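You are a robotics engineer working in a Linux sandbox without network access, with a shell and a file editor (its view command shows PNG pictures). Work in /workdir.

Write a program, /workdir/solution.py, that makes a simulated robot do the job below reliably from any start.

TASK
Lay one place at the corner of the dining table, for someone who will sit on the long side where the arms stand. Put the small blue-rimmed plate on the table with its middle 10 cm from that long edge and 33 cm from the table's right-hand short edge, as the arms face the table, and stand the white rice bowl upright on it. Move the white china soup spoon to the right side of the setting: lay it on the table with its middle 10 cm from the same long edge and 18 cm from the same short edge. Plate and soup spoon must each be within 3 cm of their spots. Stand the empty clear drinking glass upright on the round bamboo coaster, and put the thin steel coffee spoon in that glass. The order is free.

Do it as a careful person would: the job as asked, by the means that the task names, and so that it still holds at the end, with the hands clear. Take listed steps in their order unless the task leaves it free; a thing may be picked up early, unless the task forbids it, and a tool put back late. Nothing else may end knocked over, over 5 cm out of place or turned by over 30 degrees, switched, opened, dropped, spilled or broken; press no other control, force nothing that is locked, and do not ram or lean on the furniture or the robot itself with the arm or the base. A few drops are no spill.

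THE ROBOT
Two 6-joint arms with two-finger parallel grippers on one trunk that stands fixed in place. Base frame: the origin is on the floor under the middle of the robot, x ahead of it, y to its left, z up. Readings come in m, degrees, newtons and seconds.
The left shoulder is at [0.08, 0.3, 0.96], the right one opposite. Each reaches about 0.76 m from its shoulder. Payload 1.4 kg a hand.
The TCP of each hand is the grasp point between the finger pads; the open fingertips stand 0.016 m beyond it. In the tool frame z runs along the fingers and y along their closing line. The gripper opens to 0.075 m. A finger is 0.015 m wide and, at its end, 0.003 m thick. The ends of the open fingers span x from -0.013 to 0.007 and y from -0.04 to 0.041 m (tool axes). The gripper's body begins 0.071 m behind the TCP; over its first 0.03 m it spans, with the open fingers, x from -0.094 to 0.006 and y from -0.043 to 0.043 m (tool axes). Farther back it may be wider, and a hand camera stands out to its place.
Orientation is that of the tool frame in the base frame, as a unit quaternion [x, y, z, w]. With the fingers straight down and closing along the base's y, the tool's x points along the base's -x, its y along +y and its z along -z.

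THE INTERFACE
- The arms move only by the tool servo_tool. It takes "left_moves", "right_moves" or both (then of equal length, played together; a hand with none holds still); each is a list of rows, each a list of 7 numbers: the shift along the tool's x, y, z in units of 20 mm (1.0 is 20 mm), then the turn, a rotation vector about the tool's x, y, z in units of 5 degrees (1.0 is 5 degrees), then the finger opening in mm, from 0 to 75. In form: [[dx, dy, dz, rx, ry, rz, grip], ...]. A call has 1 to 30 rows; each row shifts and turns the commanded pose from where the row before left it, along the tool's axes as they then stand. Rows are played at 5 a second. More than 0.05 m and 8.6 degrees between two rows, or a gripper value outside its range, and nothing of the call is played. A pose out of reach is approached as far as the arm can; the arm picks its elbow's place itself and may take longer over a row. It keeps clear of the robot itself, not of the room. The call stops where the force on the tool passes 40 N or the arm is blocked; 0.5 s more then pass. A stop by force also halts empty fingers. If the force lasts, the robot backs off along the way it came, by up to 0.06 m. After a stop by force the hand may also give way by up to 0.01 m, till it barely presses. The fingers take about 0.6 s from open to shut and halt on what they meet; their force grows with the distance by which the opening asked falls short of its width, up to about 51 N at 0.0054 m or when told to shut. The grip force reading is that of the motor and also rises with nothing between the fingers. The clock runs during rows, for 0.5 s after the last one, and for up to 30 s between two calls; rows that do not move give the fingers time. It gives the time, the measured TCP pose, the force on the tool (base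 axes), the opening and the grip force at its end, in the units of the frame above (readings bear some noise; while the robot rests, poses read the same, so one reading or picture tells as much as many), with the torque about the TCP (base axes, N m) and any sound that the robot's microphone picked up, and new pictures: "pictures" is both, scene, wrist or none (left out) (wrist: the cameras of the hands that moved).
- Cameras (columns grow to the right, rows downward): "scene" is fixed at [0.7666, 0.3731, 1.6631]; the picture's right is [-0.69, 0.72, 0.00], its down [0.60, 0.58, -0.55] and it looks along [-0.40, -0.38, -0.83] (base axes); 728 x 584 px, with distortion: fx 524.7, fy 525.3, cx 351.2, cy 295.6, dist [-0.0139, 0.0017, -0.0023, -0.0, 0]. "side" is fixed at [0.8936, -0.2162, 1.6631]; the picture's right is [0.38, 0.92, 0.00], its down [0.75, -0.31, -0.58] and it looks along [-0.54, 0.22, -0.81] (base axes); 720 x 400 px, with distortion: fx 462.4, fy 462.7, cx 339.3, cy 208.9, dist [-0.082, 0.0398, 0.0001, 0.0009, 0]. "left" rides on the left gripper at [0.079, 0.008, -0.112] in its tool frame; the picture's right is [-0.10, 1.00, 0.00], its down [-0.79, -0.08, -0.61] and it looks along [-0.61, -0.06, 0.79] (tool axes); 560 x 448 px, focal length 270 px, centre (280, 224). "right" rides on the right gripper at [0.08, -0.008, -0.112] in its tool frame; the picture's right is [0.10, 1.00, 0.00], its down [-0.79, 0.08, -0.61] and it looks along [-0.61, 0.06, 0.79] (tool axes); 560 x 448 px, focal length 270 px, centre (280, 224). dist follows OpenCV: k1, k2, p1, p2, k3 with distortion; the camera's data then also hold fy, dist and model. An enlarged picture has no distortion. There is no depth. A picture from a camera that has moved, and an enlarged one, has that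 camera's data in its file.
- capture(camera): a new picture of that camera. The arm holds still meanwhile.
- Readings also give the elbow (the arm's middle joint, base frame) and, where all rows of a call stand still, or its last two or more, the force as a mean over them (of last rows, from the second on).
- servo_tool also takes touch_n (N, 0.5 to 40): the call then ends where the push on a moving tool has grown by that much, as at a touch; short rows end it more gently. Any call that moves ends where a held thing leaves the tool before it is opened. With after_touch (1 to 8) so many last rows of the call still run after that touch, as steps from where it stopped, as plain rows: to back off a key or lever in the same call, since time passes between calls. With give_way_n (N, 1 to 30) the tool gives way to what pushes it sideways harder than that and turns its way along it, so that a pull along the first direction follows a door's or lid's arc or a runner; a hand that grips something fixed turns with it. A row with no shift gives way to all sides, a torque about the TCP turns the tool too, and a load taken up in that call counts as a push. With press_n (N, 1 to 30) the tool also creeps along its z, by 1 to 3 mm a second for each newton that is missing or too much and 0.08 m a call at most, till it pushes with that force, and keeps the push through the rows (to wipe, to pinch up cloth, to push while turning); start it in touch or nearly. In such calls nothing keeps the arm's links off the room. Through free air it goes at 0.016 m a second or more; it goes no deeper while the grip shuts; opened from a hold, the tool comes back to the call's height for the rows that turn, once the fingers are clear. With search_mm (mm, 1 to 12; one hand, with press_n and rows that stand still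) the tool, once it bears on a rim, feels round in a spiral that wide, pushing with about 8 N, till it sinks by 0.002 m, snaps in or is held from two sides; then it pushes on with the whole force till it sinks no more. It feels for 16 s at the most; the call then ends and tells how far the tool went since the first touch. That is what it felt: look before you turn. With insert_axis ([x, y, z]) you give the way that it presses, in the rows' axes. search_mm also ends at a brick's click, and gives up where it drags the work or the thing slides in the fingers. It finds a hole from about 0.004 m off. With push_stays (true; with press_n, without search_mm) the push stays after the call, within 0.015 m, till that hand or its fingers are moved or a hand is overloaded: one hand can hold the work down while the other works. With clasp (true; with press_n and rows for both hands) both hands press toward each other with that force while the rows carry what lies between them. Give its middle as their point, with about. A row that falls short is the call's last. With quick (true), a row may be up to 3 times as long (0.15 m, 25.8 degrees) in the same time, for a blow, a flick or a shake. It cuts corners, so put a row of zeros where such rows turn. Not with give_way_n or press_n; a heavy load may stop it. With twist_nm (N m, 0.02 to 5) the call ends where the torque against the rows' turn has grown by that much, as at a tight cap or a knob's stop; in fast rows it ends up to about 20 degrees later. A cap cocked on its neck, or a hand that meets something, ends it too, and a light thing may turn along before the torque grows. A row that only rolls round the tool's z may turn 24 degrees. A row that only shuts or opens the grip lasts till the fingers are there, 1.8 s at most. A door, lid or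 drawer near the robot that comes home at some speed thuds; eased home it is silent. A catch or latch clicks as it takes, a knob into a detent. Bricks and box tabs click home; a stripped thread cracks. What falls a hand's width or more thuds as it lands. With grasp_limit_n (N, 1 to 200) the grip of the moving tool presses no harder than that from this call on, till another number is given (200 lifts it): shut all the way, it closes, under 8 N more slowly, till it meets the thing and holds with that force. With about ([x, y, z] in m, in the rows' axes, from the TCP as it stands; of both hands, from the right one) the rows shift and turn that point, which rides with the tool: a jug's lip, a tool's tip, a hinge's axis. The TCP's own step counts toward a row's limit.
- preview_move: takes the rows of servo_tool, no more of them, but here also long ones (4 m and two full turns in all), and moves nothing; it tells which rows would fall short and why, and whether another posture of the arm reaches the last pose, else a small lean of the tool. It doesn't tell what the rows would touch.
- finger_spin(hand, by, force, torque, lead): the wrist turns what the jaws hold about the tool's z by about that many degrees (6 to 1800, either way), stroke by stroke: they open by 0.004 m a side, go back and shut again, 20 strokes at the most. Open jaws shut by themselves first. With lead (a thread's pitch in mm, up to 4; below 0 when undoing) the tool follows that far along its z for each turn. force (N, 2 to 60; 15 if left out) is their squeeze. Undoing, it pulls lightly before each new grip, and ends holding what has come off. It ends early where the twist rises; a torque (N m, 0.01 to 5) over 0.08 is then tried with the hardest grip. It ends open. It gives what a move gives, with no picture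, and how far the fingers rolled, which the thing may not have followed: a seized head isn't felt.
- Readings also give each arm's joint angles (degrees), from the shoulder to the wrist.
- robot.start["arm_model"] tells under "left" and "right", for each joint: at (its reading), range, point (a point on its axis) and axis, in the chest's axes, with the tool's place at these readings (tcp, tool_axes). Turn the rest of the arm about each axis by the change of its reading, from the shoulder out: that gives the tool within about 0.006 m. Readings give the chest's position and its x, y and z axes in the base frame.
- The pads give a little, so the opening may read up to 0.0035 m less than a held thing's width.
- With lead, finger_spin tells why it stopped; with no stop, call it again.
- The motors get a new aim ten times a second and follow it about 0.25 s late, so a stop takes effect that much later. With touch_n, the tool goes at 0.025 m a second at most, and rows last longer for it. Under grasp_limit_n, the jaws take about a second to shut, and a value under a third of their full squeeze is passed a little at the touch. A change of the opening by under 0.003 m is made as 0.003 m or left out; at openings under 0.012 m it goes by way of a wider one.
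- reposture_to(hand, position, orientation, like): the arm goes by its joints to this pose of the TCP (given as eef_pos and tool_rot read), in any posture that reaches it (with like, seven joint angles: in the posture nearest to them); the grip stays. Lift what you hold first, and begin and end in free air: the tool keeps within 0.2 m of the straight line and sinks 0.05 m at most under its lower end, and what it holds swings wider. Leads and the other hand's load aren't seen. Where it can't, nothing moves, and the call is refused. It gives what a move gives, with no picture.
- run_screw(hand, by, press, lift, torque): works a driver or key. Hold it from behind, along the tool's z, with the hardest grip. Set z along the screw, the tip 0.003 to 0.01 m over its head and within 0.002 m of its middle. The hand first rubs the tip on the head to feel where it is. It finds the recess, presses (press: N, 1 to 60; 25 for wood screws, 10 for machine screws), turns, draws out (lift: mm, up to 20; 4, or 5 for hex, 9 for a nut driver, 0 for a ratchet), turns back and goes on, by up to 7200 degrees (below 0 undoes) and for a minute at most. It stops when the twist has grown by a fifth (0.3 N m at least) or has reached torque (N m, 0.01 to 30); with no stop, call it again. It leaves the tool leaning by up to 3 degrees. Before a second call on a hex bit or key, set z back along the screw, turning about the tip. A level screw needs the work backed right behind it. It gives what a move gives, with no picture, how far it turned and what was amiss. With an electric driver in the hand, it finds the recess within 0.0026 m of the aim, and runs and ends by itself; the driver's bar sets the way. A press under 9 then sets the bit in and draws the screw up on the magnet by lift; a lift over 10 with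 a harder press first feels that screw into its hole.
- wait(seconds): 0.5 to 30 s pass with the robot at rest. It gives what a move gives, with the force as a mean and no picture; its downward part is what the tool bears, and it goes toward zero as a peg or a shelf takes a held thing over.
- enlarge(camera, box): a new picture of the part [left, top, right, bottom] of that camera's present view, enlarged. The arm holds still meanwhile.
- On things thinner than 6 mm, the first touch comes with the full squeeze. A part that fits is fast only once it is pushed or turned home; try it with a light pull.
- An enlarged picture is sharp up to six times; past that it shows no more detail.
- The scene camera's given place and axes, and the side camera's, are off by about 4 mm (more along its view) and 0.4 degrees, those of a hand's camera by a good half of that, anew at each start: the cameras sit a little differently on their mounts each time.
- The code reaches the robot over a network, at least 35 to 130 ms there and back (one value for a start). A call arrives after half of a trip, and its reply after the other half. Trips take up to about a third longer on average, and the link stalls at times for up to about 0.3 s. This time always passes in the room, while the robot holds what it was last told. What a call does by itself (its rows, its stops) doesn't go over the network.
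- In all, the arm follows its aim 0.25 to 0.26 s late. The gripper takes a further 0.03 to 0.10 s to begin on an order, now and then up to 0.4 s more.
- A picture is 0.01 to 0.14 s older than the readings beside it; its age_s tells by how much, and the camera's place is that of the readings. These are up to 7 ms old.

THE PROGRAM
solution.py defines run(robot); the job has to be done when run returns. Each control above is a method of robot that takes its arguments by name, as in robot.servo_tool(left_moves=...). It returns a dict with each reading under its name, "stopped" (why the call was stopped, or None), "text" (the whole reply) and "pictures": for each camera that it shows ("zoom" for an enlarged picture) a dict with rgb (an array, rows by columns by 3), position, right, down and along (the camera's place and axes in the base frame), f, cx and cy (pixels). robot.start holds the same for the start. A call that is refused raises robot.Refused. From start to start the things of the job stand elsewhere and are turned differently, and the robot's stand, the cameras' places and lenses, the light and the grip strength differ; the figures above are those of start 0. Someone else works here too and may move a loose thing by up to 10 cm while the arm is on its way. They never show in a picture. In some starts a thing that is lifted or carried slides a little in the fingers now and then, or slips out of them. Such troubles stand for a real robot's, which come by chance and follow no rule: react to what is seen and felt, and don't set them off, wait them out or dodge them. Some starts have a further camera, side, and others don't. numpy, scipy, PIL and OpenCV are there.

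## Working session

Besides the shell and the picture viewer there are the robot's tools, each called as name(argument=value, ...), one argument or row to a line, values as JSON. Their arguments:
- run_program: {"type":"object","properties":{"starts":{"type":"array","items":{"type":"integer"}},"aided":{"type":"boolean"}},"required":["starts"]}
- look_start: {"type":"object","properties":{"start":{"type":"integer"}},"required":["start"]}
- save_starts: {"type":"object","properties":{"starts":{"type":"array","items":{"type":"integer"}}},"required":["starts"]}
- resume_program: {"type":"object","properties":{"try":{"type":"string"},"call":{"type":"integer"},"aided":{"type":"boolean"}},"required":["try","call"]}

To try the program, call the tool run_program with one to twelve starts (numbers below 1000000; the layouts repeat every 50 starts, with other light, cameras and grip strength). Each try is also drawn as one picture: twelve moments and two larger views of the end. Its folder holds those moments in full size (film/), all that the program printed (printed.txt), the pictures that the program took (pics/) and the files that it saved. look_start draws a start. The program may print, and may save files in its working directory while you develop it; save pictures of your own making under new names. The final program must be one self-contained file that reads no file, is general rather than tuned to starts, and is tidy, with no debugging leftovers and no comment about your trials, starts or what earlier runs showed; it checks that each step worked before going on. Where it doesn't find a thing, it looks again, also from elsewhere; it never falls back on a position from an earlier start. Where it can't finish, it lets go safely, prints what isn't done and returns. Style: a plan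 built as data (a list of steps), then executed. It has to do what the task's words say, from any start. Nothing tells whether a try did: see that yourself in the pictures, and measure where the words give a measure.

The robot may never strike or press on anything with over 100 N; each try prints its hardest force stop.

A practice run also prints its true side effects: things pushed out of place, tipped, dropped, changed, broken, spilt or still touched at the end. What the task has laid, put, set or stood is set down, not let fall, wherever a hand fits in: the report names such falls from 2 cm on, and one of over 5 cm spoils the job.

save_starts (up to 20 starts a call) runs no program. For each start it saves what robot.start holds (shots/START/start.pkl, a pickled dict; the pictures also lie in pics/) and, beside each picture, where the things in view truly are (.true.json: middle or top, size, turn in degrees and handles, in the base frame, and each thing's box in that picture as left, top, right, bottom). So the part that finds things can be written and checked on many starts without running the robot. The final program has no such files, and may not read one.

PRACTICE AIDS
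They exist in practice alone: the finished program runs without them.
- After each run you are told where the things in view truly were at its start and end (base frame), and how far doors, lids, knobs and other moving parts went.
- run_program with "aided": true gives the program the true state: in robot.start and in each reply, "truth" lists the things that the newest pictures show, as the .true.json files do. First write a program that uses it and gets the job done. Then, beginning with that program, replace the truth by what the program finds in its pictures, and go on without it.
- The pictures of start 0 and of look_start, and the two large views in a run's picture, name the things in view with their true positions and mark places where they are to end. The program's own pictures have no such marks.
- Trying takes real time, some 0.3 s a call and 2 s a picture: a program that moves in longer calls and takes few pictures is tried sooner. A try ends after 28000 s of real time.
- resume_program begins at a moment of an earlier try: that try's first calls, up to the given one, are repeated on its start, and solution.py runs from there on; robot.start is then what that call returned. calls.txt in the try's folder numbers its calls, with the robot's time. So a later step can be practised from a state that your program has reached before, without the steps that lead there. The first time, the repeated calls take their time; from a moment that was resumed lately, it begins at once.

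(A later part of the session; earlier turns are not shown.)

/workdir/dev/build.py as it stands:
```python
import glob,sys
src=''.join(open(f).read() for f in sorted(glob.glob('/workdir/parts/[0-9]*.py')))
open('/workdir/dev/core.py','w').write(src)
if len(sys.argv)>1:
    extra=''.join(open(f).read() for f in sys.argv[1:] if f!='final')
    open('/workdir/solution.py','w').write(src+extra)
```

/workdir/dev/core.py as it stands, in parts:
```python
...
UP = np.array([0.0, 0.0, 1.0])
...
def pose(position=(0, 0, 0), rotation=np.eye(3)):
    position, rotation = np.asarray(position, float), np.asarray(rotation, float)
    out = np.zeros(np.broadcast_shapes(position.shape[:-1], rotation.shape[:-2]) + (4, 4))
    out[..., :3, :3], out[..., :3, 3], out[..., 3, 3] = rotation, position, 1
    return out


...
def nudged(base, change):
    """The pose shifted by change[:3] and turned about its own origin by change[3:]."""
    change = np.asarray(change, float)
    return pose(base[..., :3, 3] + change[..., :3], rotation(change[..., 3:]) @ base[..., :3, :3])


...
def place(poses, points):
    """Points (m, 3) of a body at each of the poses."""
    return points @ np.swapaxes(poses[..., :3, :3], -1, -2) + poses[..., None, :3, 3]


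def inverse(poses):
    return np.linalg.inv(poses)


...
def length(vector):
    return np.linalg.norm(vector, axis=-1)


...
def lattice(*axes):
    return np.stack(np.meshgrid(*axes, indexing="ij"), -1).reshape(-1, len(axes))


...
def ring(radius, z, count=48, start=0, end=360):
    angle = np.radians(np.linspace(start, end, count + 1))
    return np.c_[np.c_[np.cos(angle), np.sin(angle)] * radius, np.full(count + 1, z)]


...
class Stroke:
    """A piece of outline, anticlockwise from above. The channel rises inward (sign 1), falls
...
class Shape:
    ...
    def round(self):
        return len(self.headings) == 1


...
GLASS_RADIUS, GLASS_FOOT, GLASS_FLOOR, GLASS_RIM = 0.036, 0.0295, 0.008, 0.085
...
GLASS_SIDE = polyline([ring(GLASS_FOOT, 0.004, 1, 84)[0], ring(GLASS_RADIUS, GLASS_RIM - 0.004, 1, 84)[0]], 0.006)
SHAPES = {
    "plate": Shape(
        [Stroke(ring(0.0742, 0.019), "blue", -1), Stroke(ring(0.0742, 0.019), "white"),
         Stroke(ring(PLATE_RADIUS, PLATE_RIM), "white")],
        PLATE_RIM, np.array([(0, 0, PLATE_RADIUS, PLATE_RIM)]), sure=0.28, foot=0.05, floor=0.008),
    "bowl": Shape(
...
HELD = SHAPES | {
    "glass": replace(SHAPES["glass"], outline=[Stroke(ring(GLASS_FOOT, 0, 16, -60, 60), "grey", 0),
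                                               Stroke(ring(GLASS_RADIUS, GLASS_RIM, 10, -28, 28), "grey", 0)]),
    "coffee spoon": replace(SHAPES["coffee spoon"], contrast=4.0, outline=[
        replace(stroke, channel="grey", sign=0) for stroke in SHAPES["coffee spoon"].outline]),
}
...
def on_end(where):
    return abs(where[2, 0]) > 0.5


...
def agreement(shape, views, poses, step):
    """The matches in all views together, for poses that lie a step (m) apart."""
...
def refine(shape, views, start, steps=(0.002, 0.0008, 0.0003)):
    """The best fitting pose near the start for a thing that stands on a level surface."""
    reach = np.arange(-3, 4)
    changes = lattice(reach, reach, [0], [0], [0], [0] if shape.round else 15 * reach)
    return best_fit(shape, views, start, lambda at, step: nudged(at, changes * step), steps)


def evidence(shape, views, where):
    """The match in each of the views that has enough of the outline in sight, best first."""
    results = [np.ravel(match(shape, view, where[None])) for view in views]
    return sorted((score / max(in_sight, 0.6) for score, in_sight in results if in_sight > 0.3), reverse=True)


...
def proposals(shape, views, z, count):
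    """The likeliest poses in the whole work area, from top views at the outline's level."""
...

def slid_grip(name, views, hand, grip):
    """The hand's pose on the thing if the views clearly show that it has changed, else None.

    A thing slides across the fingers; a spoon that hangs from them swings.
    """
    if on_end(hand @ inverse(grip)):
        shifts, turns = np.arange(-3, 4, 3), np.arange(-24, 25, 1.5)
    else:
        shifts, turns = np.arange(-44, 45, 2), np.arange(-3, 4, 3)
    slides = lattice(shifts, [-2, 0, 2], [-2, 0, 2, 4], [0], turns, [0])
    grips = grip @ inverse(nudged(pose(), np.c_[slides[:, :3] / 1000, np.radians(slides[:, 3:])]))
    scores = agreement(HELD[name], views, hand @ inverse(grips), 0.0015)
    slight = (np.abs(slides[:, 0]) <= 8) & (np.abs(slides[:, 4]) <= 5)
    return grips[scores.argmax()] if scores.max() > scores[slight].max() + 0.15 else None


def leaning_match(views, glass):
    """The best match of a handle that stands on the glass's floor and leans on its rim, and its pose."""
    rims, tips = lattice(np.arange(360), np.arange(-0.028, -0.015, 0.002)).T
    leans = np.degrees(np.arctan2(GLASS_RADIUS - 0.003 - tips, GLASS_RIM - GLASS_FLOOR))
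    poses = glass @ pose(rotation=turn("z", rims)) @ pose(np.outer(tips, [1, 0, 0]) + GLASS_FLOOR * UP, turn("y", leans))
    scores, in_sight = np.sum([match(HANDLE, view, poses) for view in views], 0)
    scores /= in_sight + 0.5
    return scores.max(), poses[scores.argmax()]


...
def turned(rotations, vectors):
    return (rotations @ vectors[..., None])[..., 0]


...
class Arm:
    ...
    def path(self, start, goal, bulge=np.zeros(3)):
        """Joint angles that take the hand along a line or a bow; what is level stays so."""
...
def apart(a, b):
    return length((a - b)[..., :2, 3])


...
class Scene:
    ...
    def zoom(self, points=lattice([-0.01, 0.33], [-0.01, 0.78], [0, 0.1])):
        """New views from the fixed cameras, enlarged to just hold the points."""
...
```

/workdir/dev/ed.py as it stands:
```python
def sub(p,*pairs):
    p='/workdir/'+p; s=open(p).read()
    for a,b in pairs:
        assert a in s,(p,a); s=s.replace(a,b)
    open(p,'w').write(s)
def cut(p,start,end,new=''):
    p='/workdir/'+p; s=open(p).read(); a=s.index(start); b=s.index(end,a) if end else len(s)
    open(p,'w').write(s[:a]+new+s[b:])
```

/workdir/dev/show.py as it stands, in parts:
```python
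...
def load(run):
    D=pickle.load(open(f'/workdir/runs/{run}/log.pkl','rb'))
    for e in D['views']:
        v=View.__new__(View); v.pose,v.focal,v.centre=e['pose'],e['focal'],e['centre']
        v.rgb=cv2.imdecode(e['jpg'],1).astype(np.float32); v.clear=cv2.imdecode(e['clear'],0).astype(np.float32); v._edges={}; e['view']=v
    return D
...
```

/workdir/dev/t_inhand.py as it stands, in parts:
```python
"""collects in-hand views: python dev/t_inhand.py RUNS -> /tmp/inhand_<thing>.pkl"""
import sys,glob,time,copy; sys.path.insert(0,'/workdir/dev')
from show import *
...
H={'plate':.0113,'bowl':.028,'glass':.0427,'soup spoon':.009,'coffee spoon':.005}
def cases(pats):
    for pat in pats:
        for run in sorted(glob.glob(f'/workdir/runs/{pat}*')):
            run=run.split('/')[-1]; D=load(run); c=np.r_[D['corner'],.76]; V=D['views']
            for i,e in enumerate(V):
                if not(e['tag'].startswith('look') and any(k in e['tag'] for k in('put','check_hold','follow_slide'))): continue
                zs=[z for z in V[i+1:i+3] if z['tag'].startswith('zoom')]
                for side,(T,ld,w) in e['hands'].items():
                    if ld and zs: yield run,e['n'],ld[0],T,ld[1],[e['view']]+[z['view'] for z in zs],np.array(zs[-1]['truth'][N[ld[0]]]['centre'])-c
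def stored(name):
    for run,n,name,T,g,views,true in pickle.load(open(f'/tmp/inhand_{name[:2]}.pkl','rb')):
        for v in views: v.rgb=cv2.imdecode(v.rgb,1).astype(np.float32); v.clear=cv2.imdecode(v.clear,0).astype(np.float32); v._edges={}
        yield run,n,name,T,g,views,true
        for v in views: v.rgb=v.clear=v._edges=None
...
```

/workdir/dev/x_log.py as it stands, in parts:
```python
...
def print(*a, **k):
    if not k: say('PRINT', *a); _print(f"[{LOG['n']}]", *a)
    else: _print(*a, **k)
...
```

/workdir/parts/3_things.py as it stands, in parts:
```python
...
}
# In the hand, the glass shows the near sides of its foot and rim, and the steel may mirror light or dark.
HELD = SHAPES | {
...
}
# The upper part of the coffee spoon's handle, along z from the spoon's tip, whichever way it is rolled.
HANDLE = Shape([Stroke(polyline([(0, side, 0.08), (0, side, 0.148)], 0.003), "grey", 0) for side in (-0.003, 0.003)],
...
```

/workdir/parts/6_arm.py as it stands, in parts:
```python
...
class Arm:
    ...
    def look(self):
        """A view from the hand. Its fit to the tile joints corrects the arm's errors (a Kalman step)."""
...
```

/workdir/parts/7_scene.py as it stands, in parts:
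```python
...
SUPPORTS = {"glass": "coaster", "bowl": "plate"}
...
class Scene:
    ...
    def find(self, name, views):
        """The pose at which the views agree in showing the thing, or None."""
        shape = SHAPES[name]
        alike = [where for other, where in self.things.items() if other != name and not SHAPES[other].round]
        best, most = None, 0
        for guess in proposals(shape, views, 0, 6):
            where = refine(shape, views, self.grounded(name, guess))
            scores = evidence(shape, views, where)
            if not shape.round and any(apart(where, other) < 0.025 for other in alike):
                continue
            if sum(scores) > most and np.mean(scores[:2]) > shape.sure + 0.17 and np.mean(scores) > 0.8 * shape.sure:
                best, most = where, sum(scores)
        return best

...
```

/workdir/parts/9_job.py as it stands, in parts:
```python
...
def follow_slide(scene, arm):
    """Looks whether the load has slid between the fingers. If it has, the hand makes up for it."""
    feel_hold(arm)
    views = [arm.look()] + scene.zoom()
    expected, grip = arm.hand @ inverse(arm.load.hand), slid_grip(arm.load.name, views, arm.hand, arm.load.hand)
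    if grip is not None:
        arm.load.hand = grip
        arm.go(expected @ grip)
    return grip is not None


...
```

View /workdir/view/g.png

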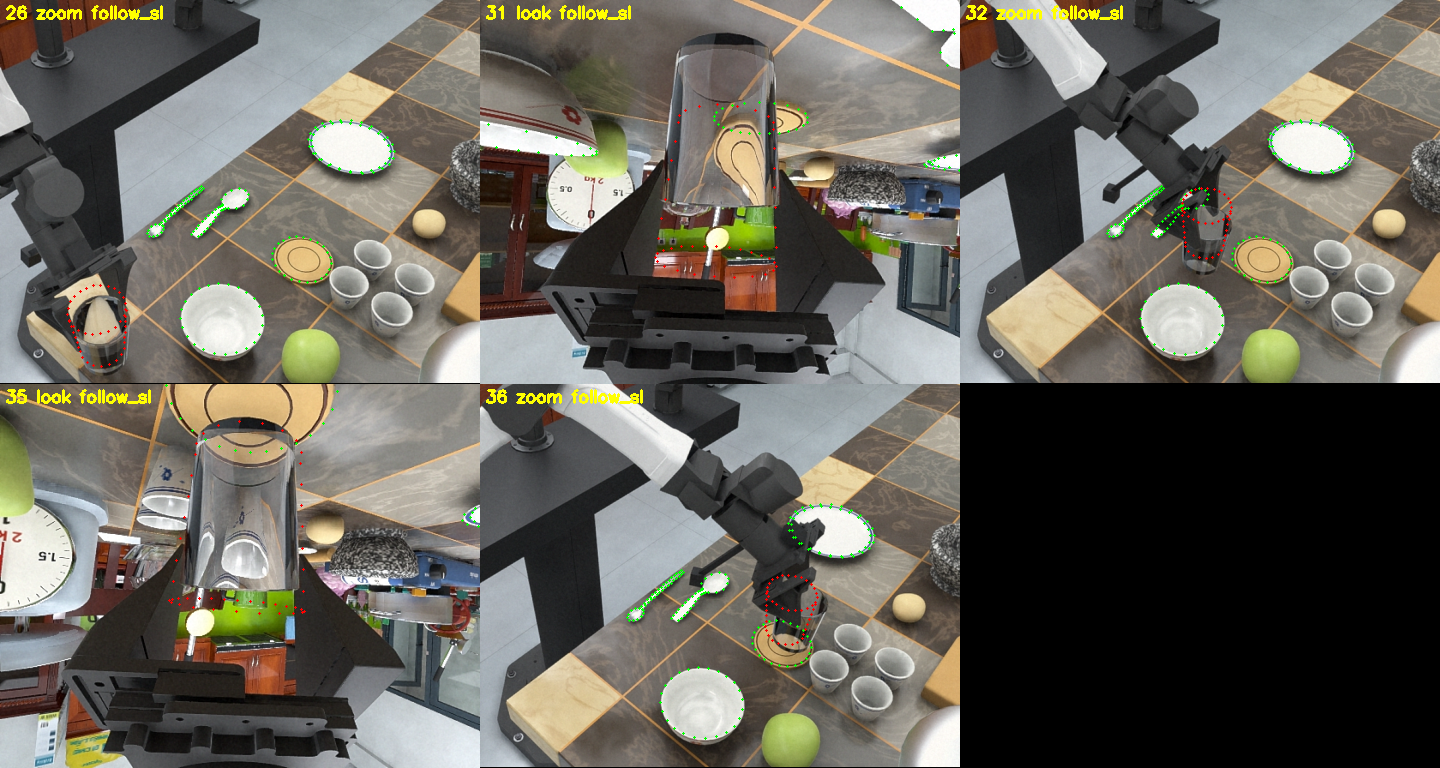

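```bash
cd /workdir && cat > /tmp/e5.py <<'EOF'
import sys; sys.path.insert(0,'/workdir/dev')
from ed import *
cut('parts/3_things.py','def slid_grip(','def leaning_match','''def slid_grip(name, views, hand, grip):
    """The hand's pose on the thing if the views clearly show that it has changed, else None.

    A thing slides across the fingers and out of them (mm); a spoon that hangs from them swings (degrees).
    """
    if on_end(hand @ inverse(grip)):
        slides = lattice([-3, 0, 3], [-2, 0, 2], [-2, 0, 2, 4], [0], np.arange(-24, 25, 1.5), [0])
    else:
        depths = np.arange(-2, 31 if name == "glass" else 7, 2)
        slides = lattice(np.arange(-44, 45, 2), [-2, 0, 2], depths, [0], [-3, 0, 3], [0])
    grips = grip @ inverse(nudged(pose(), np.c_[slides[:, :3] / 1000, np.radians(slides[:, 3:])]))
    scores = agreement(HELD[name], views, hand @ inverse(grips), 0.0015)
    slight = (length(slides[:, :3]) <= 8) & (length(slides[:, 3:]) <= 5)
    return grips[scores.argmax()] if scores.max() > scores[slight].max() + 0.15 else None


''')
EOF
python /tmp/e5.py && python dev/build.py dev/x_log.py && cat > /tmp/t14.py <<'EOF'
import sys; sys.path.insert(0,'/workdir/dev')
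from t_inhand import *
import core
rng=np.random.default_rng(1)
for nm in sys.argv[1:]:
    R={}
    for run,n,name,T,g,views,true in stored(nm):
      for V in ([views,views[:2]] if len(views)>2 else [views]):
        err=lambda g: length(place(T@inverse(g),H[name]*UP[None])[0]-true)*1e3
        r=slid_grip(name,V,T,g); up=on_end(T@inverse(g))
        if r is not None or err(g)>9: print('  ',run,n,name,len(V),up,f'{err(g):.0f} ->',r if r is None else f'{err(r):.0f}')
        if err(g)>6: continue
        d=rng.uniform(.015,.03)
        fake=[0,0,0,0,np.radians(rng.choice([-1,1])*rng.uniform(12,20)),0] if up else [rng.choice([-1,1])*d,0,0,0,0,0]
        if name=='glass': fake=[d,0,0,0,0,0] if rng.random()<.5 else [.75*d,0,.65*d,0,0,0]
        r=slid_grip(name,V,T,g@nudged(pose(),fake)); R.setdefault((up,len(V)),[]).append(np.nan if r is None else err(r))
    for k,r in R.items(): r=np.array(r); print(nm,k,len(r),'missed',np.isnan(r).sum(),'err',np.sort(r[~np.isnan(r)])[[len(r)//3,-5,-4,-3,-2,-1]])
EOF
time python /tmp/t14.py glass
```

```text
   010_start20 33 glass 3 False 9 -> 25
   010_start20 33 glass 2 False 9 -> 9
   015_start27 31 glass 3 False 32 -> 2
   015_start27 31 glass 2 False 32 -> 23
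   015_start27 35 glass 3 False 31 -> 6
   015_start27 35 glass 2 False 31 -> 6
   015_start27 59 glass 3 False 8 -> 27
   015_start27 59 glass 2 False 8 -> 27
   019_start29 41 glass 3 False 34 -> 6
   019_start29 41 glass 2 False 34 -> 6
   020_start38 32 glass 3 False 2 -> 49
   020_start39 25 glass 2 False 18 -> 2
   020_start39 28 glass 2 False 18 -> 2
   020_start39 31 glass 2 False 35 -> 2
   020_start39 35 glass 3 False 18 -> 2
   020_start39 35 glass 2 False 18 -> 2
glass (np.False_, 3) 65 missed 0 err [ 2.08 22.92 23.63 26.46 29.14 37.56]
glass (np.False_, 2) 80 missed 1 err [ 2.29  9.36  9.45  9.55 27.64 29.21]
real	0m25.027s
user	0m24.492s
sys	0m1.460s
```

```bash
cd /workdir && cat > /tmp/t16.py <<'EOF'
import sys; sys.path.insert(0,'/workdir/dev')
from t_inhand import *
G=SHAPES['glass']
foot=ring(GLASS_FOOT,0,16,-60,60); rim=ring(GLASS_RADIUS,GLASS_RIM,10,-28,28); side=GLASS_SIDE; far=ring(GLASS_RADIUS,GLASS_RIM,30,28,332); floor=ring(.027,.011,12,130,230)
P0={'foot':foot,'rim':rim,'s1':side,'s2':side*[1,-1,1],'far':far,'floor':floor}
ch=lattice(np.arange(-22,23)*.002,[-.002,0,.002],np.arange(-1,16)*.002,[0],np.radians([-3,0,3]),[0])
out=[]
for run,n,name,T,g,views,true in stored('glass'):
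    if len(views)>2 and run.startswith('020'): views=views[:2]
    P=T@nudged(pose(),ch)@inverse(g); err=length(place(P,H[name]*UP[None])[:,0]-true)*1e3
    if err.min()>4: continue
    S=np.array([[agreement(replace(G,outline=[Stroke(p,'grey',0)]),[v],P,.0015) for p in P0.values()] for v in views],np.float16)
    out.append((run,n,err,S,T[2,:3]))
pickle.dump((ch,out),open('/tmp/t16.pkl','wb'))
EOF
python /tmp/t16.py && cat > /tmp/t17.py <<'EOF'
import pickle,numpy as np
np.set_printoptions(precision=2,suppress=True,linewidth=200)
ch,out=pickle.load(open('/tmp/t16.pkl','rb'))
W={'fr':([1,1,0,0,0,0],)*2,'frs':([1,1,.5,.5,0,0],)*2,'frs1':([1,1,1,1,0,0],)*2,'all':([1,1,.5,.5,1,.5],)*2,'frs+far':([1,1,.5,.5,1,0],)*2,'frs+far2':([1,1,1,1,2,0],)*2,'frs+fl':([1,1,.5,.5,0,1],)*2,
 'split':([1,1,0,0,0,0],[.3,.35,.6,.6,1.65,0]),'split2':([1,1,.5,.5,0,.5],[.5,.5,.6,.6,1.5,0])}
for k,(a,b) in W.items():
  a,b=np.array(a)/sum(a),np.array(b)/sum(b)
  for nv in(3,2):
    R=[]
    for run,n,err,S,up in out:
        S=S.astype(np.float32)
        if len(S)<nv: continue
        s=a@S[0]+sum(b@x for x in S[1:nv]); R.append((s[err<6].max(),s[err>14].max()))
    R=np.array(R); print(f'{k:9s}',nv,'good',np.median(R[:,0]).round(2),'diff',np.sort(R[:,0]-R[:,1])[[0,1,2,3,5,8,16,32]])
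EOF
python /tmp/t17.py
```

```text
fr        3 good 1.81 diff [-0.11 -0.09 -0.08 -0.08  0.04  0.05  0.2   0.39]
fr        2 good 1.2 diff [-0.11 -0.1  -0.07 -0.07 -0.02  0.01  0.11  0.19]
frs       3 good 1.5 diff [0.02 0.07 0.07 0.07 0.1  0.13 0.19 0.36]
frs       2 good 1.01 diff [-0.1  -0.04 -0.01  0.02  0.03  0.04  0.09  0.16]
frs1      3 good 1.37 diff [0.02 0.05 0.05 0.1  0.1  0.14 0.18 0.28]
frs1      2 good 0.9 diff [-0.19 -0.15 -0.05 -0.05 -0.01 -0.    0.05  0.11]
all       3 good 1.18 diff [0.05 0.06 0.1  0.11 0.13 0.15 0.23 0.31]
all       2 good 0.78 diff [-0.05 -0.04 -0.04 -0.02  0.01  0.05  0.1   0.14]
frs+far   3 good 1.3 diff [0.1  0.11 0.13 0.13 0.14 0.17 0.24 0.34]
frs+far   2 good 0.85 diff [-0.08  0.02  0.02  0.02  0.07  0.08  0.1   0.17]
frs+far2  3 good 1.13 diff [0.05 0.05 0.07 0.07 0.08 0.14 0.21 0.3 ]
frs+far2  2 good 0.72 diff [-0.14 -0.06 -0.02 -0.02  0.02  0.03  0.05  0.12]
frs+fl    3 good 1.24 diff [-0.15 -0.02 -0.   -0.    0.    0.06  0.12  0.24]
frs+fl    2 good 0.81 diff [-0.2  -0.13 -0.12 -0.09 -0.08 -0.07  0.01  0.09]
split     3 good 1.36 diff [0.07 0.1  0.11 0.15 0.16 0.21 0.31 0.42]
split     2 good 1.0 diff [0.03 0.04 0.05 0.06 0.09 0.16 0.17 0.23]
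split2    3 good 1.26 diff [0.03 0.05 0.06 0.09 0.13 0.17 0.25 0.36]
split2    2 good 0.87 diff [-0.09  0.01  0.01  0.03  0.04  0.08  0.11  0.19]
```

```bash
cd /workdir && cat > /tmp/e6.py <<'EOF'
import sys; sys.path.insert(0,'/workdir/dev')
from ed import *
cut('parts/3_things.py','# In the hand, the glass','# The upper part','''# A thing in the hand, for the hand's camera and for the fixed ones. From close by, the glass shows just
# the near sides of its foot and rim; the steel spoon mirrors light or dark as it is turned.
GLASS_FRONT = replace(SHAPES["glass"], outline=[Stroke(ring(GLASS_FOOT, 0, 16, -60, 60), "grey", 0),
                                                Stroke(ring(GLASS_RADIUS, GLASS_RIM, 10, -28, 28), "grey", 0)])
STEEL = replace(SHAPES["coffee spoon"], contrast=4.0,
                outline=[replace(stroke, channel="grey", sign=0) for stroke in SHAPES["coffee spoon"].outline])
HELD = {name: (shape, shape) for name, shape in SHAPES.items()}
HELD.update({"glass": (GLASS_FRONT, SHAPES["glass"]), "coffee spoon": (STEEL, STEEL)})
''')
sub('parts/3_things.py',('''    scores = agreement(HELD[name], views, hand @ inverse(grips), 0.0015)
''','''    scores = sum(agreement(shape, seen, hand @ inverse(grips), 0.0015) for shape, seen in zip(HELD[name], views))
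'''),('''    """The hand's pose on the thing if the views clearly show that it has changed, else None.

    A thing slides across the fingers and out of them (mm); a spoon that hangs from them swings (degrees).
''','''    """The hand's pose on the thing if the views (from the hand, fixed) clearly show a change, else None.

    A thing slides across the fingers and out of them (mm); a spoon that hangs from them swings (degrees).
'''))
sub('parts/9_job.py',('''    views = [arm.look()] + scene.zoom()
    expected''','''    views = [arm.look()], scene.zoom()
    expected'''))
EOF
python /tmp/e6.py && python dev/build.py dev/x_log.py && sed -i 's/slid_grip(name,V,/slid_grip(name,(V[:1],V[1:]),/' /tmp/t14.py && sed -i 's/^      for V in/      if run.startswith("020"): views=views[:2]\n      for V in/' /tmp/t14.py && time python /tmp/t14.py glass plate bowl "soup spoon" "coffee spoon"
```

```text
   010_start20 33 glass 3 False 9 -> 2
   010_start20 33 glass 2 False 9 -> 2
   015_start27 31 glass 3 False 32 -> 4
   015_start27 31 glass 2 False 32 -> 4
   015_start27 35 glass 3 False 31 -> 6
   015_start27 35 glass 2 False 31 -> 6
   019_start29 41 glass 3 False 34 -> 6
   019_start29 41 glass 2 False 34 -> 2
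   020_start39 25 glass 2 False 18 -> 1
   020_start39 28 glass 2 False 18 -> 1
   020_start39 31 glass 2 False 35 -> 2
   020_start39 35 glass 2 False 18 -> 2
glass (np.False_, 3) 59 missed 0 err [1.79 5.28 5.36 5.72 6.81 8.35]
glass (np.False_, 2) 80 missed 1 err [1.95 7.63 8.13 9.19 9.25 9.89]
plate (np.False_, 3) 66 missed 0 err [1.43 2.91 3.38 3.39 3.41 5.19]
plate (np.False_, 2) 87 missed 0 err [1.44 3.48 3.68 4.28 4.64 4.83]
bowl (np.False_, 3) 64 missed 0 err [1.83 3.32 3.5  4.22 4.36 4.76]
bowl (np.False_, 2) 87 missed 0 err [1.71 3.37 3.45 3.67 3.87 4.33]
soup spoon (np.False_, 3) 63 missed 1 err [1.56 3.79 3.92 4.07 4.07 5.22]
soup spoon (np.False_, 2) 84 missed 4 err [1.53 3.61 3.74 3.95 4.46 7.79]
   015_start29 79 coffee spoon 3 True 9 -> 11
   015_start29 79 coffee spoon 2 True 9 -> 11
   019_start20 69 coffee spoon 3 False 25 -> 6
   019_start20 69 coffee spoon 2 False 25 -> 6
   019_start29 79 coffee spoon 2 True 1 -> 9
   019_start29 84 coffee spoon 3 True 10 -> 2
   019_start29 84 coffee spoon 2 True 10 -> 2
   019_start33 75 coffee spoon 3 False 14 -> 1
   019_start33 75 coffee spoon 2 False 14 -> None
   019_start33 79 coffee spoon 3 False 14 -> None
   019_start33 79 coffee spoon 2 False 14 -> None
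   019_start33 83 coffee spoon 3 True 14 -> None
   019_start33 83 coffee spoon 2 True 14 -> None
   019_start33 87 coffee spoon 3 True 13 -> None
   019_start33 87 coffee spoon 2 True 13 -> None
   019_start33 92 coffee spoon 3 True 19 -> None
   019_start33 92 coffee spoon 2 True 19 -> None
   020_start39 103 coffee spoon 2 False 43 -> None
coffee spoon (np.True_, 3) 47 missed 4 err [ 2.48  5.36  5.39  5.45  6.39 40.3 ]
coffee spoon (np.True_, 2) 60 missed 11 err [2.51 5.   5.73 6.35 6.4  7.99]
coffee spoon (np.False_, 3) 26 missed 0 err [1.41 2.71 4.32 4.33 4.62 6.22]
coffee spoon (np.False_, 2) 42 missed 8 err [1.65 4.01 4.57 4.62 4.94 5.47]
real	1m52.333s
user	1m49.804s
sys	0m3.954s
```

```bash
cd /workdir && grep -E '^\[ ?(9[4-9]|10[0-8]) ' runs/020_start39/log.txt | cut -c1-200 | sed 's/   */ /g'; python dev/show.py 020_start39 "103,104,52,53,54,55,56,47,49" 3 480
```

```text
[ 94 137.4] r grip 0.026 w 25.9 N 0.1 at [-52.2 -9.8 257.7]
[ 95 142.0] r travel<take<take at [ 14.2 339.4 59.8] miss [-1.6 -0.6 -1.2] [0.1 0.4 0.1] w 25.9 F [-4.2, -4.6, -0.6]
[ 96 142.0] r look 97 change [0.8 0.6 0.4] [ 0.1 -0.3 0.1] sd [0.5 0.3 0.7]
[ 97 142.0] confirm take<take<run coffee spoon OK [ 19.2 303.4 0. ] -84 [[0.64, 0.68], [0.94, 1.0]] true@97 [ 19. 304. 5.] yaw -84.0 tilt 0 foot 0
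[ 98 144.0] r go<take<take at [ 13.9 340.5 42.4] miss [-1.6 0.3 -0.6] [ 0.1 0.1 -0. ] w 25.9 F [-0.6, -0.9, 1.4]
[ 99 144.0] r look 87 change [0.3 0.2 0.1] [-0. -0.1 0.1] sd [0.5 0.3 0.6]
[ 99 144.0] confirm take<take<run coffee spoon OK [ 19.2 303.7 0. ] -85 [[0.6, 0.68]] true@99 [ 19. 304. 5.] yaw -84.0 tilt 0 foot 0
[100 146.0] r go<take<take at [ 15. 340.1 14.8] miss [-0.5 -0.1 1.8] [ 0.1 -0.1 -0.1] w 25.9 F [0.6, 1.2, 3.3]
[101 147.1] r grip 0 w 6.0 N 51.8 at [ 13.7 339.5 14.4]
[102 149.3] r go<take<take at [ 14.8 338.9 38.5] miss [-0.7 -1.4 -2.5] [-0.4 0.5 -0.2] w 6.0 F [-0.1, 0.1, -2.7]
[103 149.3] r look 89 change [-0.2 0.7 0.3] [ 0.1 -0.1 0.1] sd [0.5 0.3 0.5]
[104 149.3] firm coffee spoon [-1. -0.7 -1.3] -> [-1.7 -0.9 -2.3] best 0.86
[105 151.6] STOPPED stopped in row 8 (right hand): the held thing left the tool; the commanded pose is now the measured one
[105 151.6] PRINT stopped in row 8 (right hand): the held thing left the tool; the commanded pose is now the measured one
[107 153.9] r grip 0.026 w 25.9 N 0.0 at [ 61.9 295.4 76.6]
[108 156.3] r go<let_go<free_hand at [ 52.3 286.6 118.1] miss [-0.7 -1.8 -2. ] [-0.1 0.1 -0. ] w 25.9 F [-0.4, 1.5, -2.2]
```

View /workdir/view/g.png

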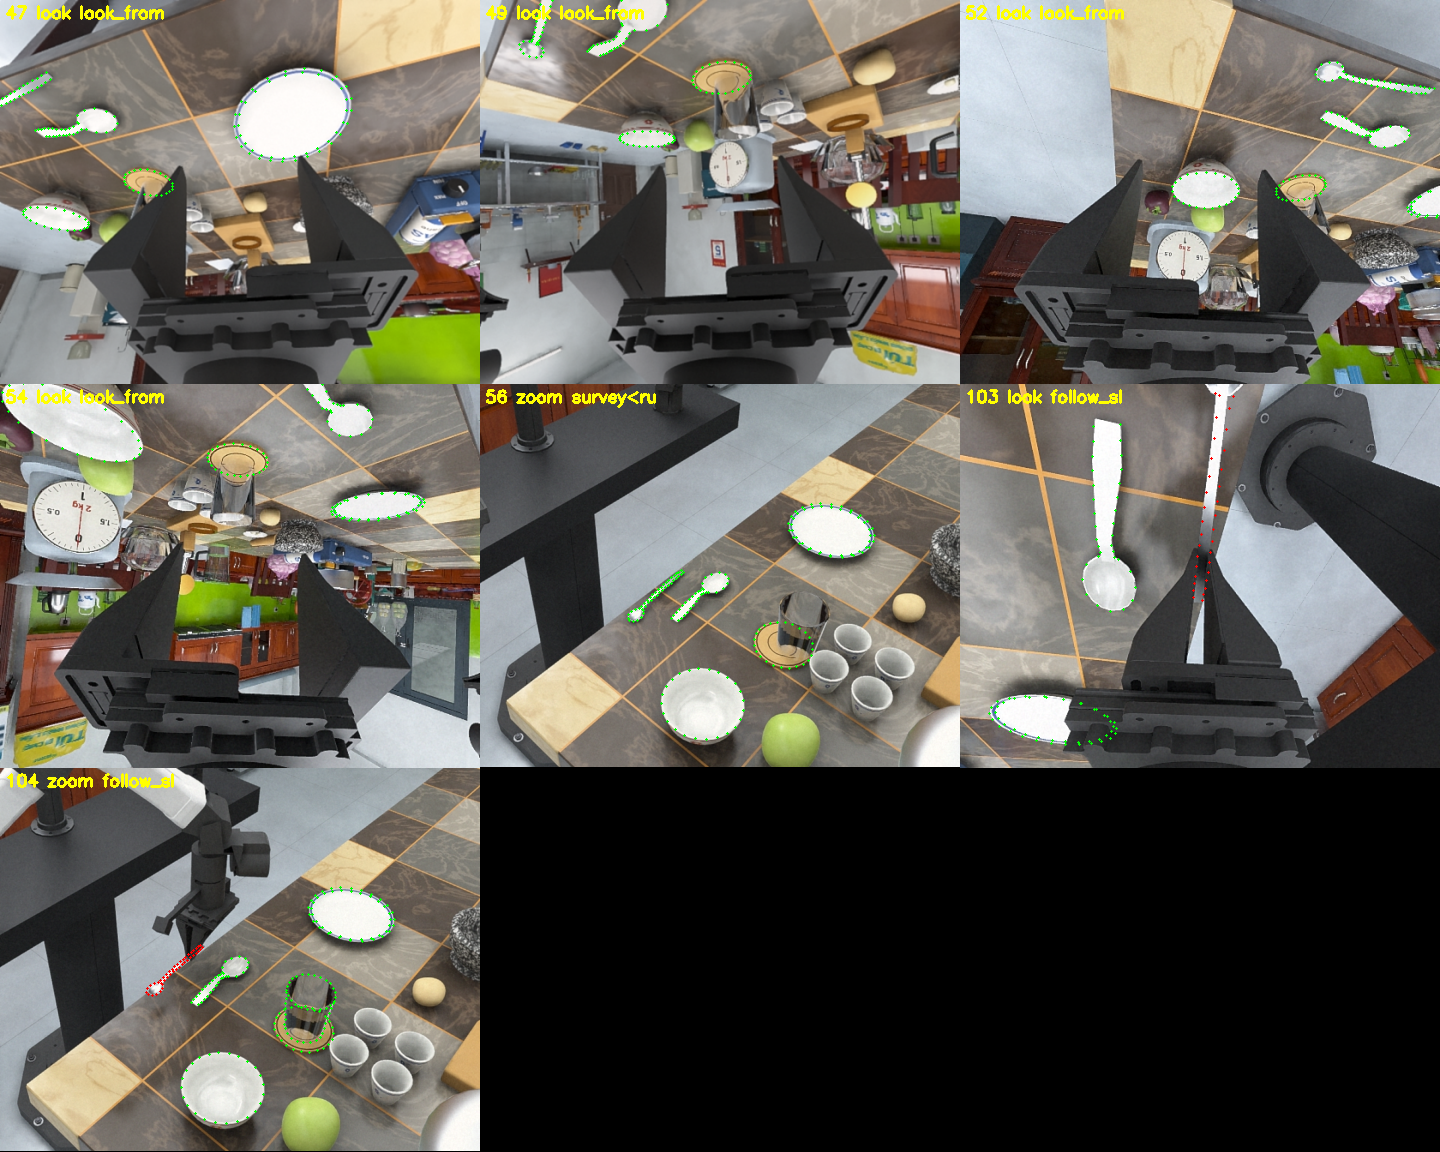

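```bash
cd /workdir && cat > /tmp/t18.py <<'EOF'
import sys; sys.path.insert(0,'/workdir/dev')
from show import *
np.set_printoptions(precision=2,suppress=True,linewidth=200)
D=load('020_start39'); V=[e['view'] for e in D['views'] if e['n'] in(47,49,52,54,56)]
sh=SHAPES['glass']
for z in(0,.006):
  for g in proposals(sh,V,z,8):
    zz=.006 if apart(g,pose([.24,.36,0]))<.047 else 0
    w=refine(sh,V,pose([*g[:2,3],zz])); print(z,g[:2,3]*1e3,w[:3,3]*1e3,np.array(evidence(sh,V,w)))
w=refine(sh,V,pose([.256,.37,.006])); print(w[:3,3]*1e3,np.array(evidence(sh,V,w)))
EOF
python /tmp/t18.py
```

```text
0 [268. 356.] [259.9 365.3   6. ] [0.43 0.4  0.35]
0 [264. 390.] [270.3 381.3   6. ] [0.24 0.08 0.06]
0 [262. 292.] [260.  290.5   0. ] [0.2  0.19 0.14 0.03]
0 [182. 252.] [179.6 250.9   0. ] [ 0.23  0.12  0.09 -0.04 -0.12]
0 [130. 390.] [131.7 391.8   0. ] [0.1  0.09 0.05 0.05 0.01]
0 [192. 238.] [189.7 238.    0. ] [ 0.18  0.13  0.12  0.1  -0.05]
0 [240. 440.] [237.2 440.7   0. ] [0.19 0.18 0.15 0.13 0.1 ]
0 [194. 510.] [193.5 513.1   0. ] [ 0.11  0.07  0.04  0.04 -0.02]
0.006 [258. 368.] [257.7 369.2   6. ] [0.66 0.55 0.51 0.26]
0.006 [154. 280.] [148.7 286.8   0. ] [ 0.21  0.09  0.08  0.06 -0.  ]
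0.006 [328. 362.] [327.5 366.8   0. ] [ 0.34  0.1  -0.02]
0.006 [168. 268.] [162.3 266.5   0. ] [ 0.17  0.11  0.09  0.05 -0.1 ]
0.006 [268. 278.] [274.3 283.2   0. ] [ 0.31  0.18  0.11  0.09 -0.08]
0.006 [144. 382.] [152.7 376.3   0. ] [0.14 0.12 0.07 0.04 0.01]
0.006 [170. 250.] [166.8 255.1   0. ] [ 0.25  0.06 -0.01 -0.03 -0.05]
0.006 [218. 576.] [214.3 582.5   0. ] [ 0.15  0.11  0.09  0.03 -0.09]
[257.7 369.2   6. ] [0.66 0.55 0.51 0.26]
```

```bash
cd /workdir && cat > /tmp/e7.py <<'EOF'
import sys; sys.path.insert(0,'/workdir/dev')
from ed import *
sub('parts/7_scene.py',('''        best, most = None, 0
        for guess in proposals(shape, views, 0, 6):
''','''        guesses = proposals(shape, views, 0, 6)
        if name in SUPPORTS:
            guesses += proposals(shape, views, SHAPES[SUPPORTS[name]].floor, 3)
        best, most = None, 0
        for guess in guesses:
'''))
sub('dev/t_inhand.py',("zs=[z for z in V[i+1:i+3] if z['tag'].startswith('zoom')]","zs=[z for z in V[i+1:i+3] if z['tag'].startswith('zoom') and z['n']<=e['n']+2]"))
EOF
python /tmp/e7.py && python dev/build.py dev/x_log.py && python -c "import solution"
```

```text
(no output)
```

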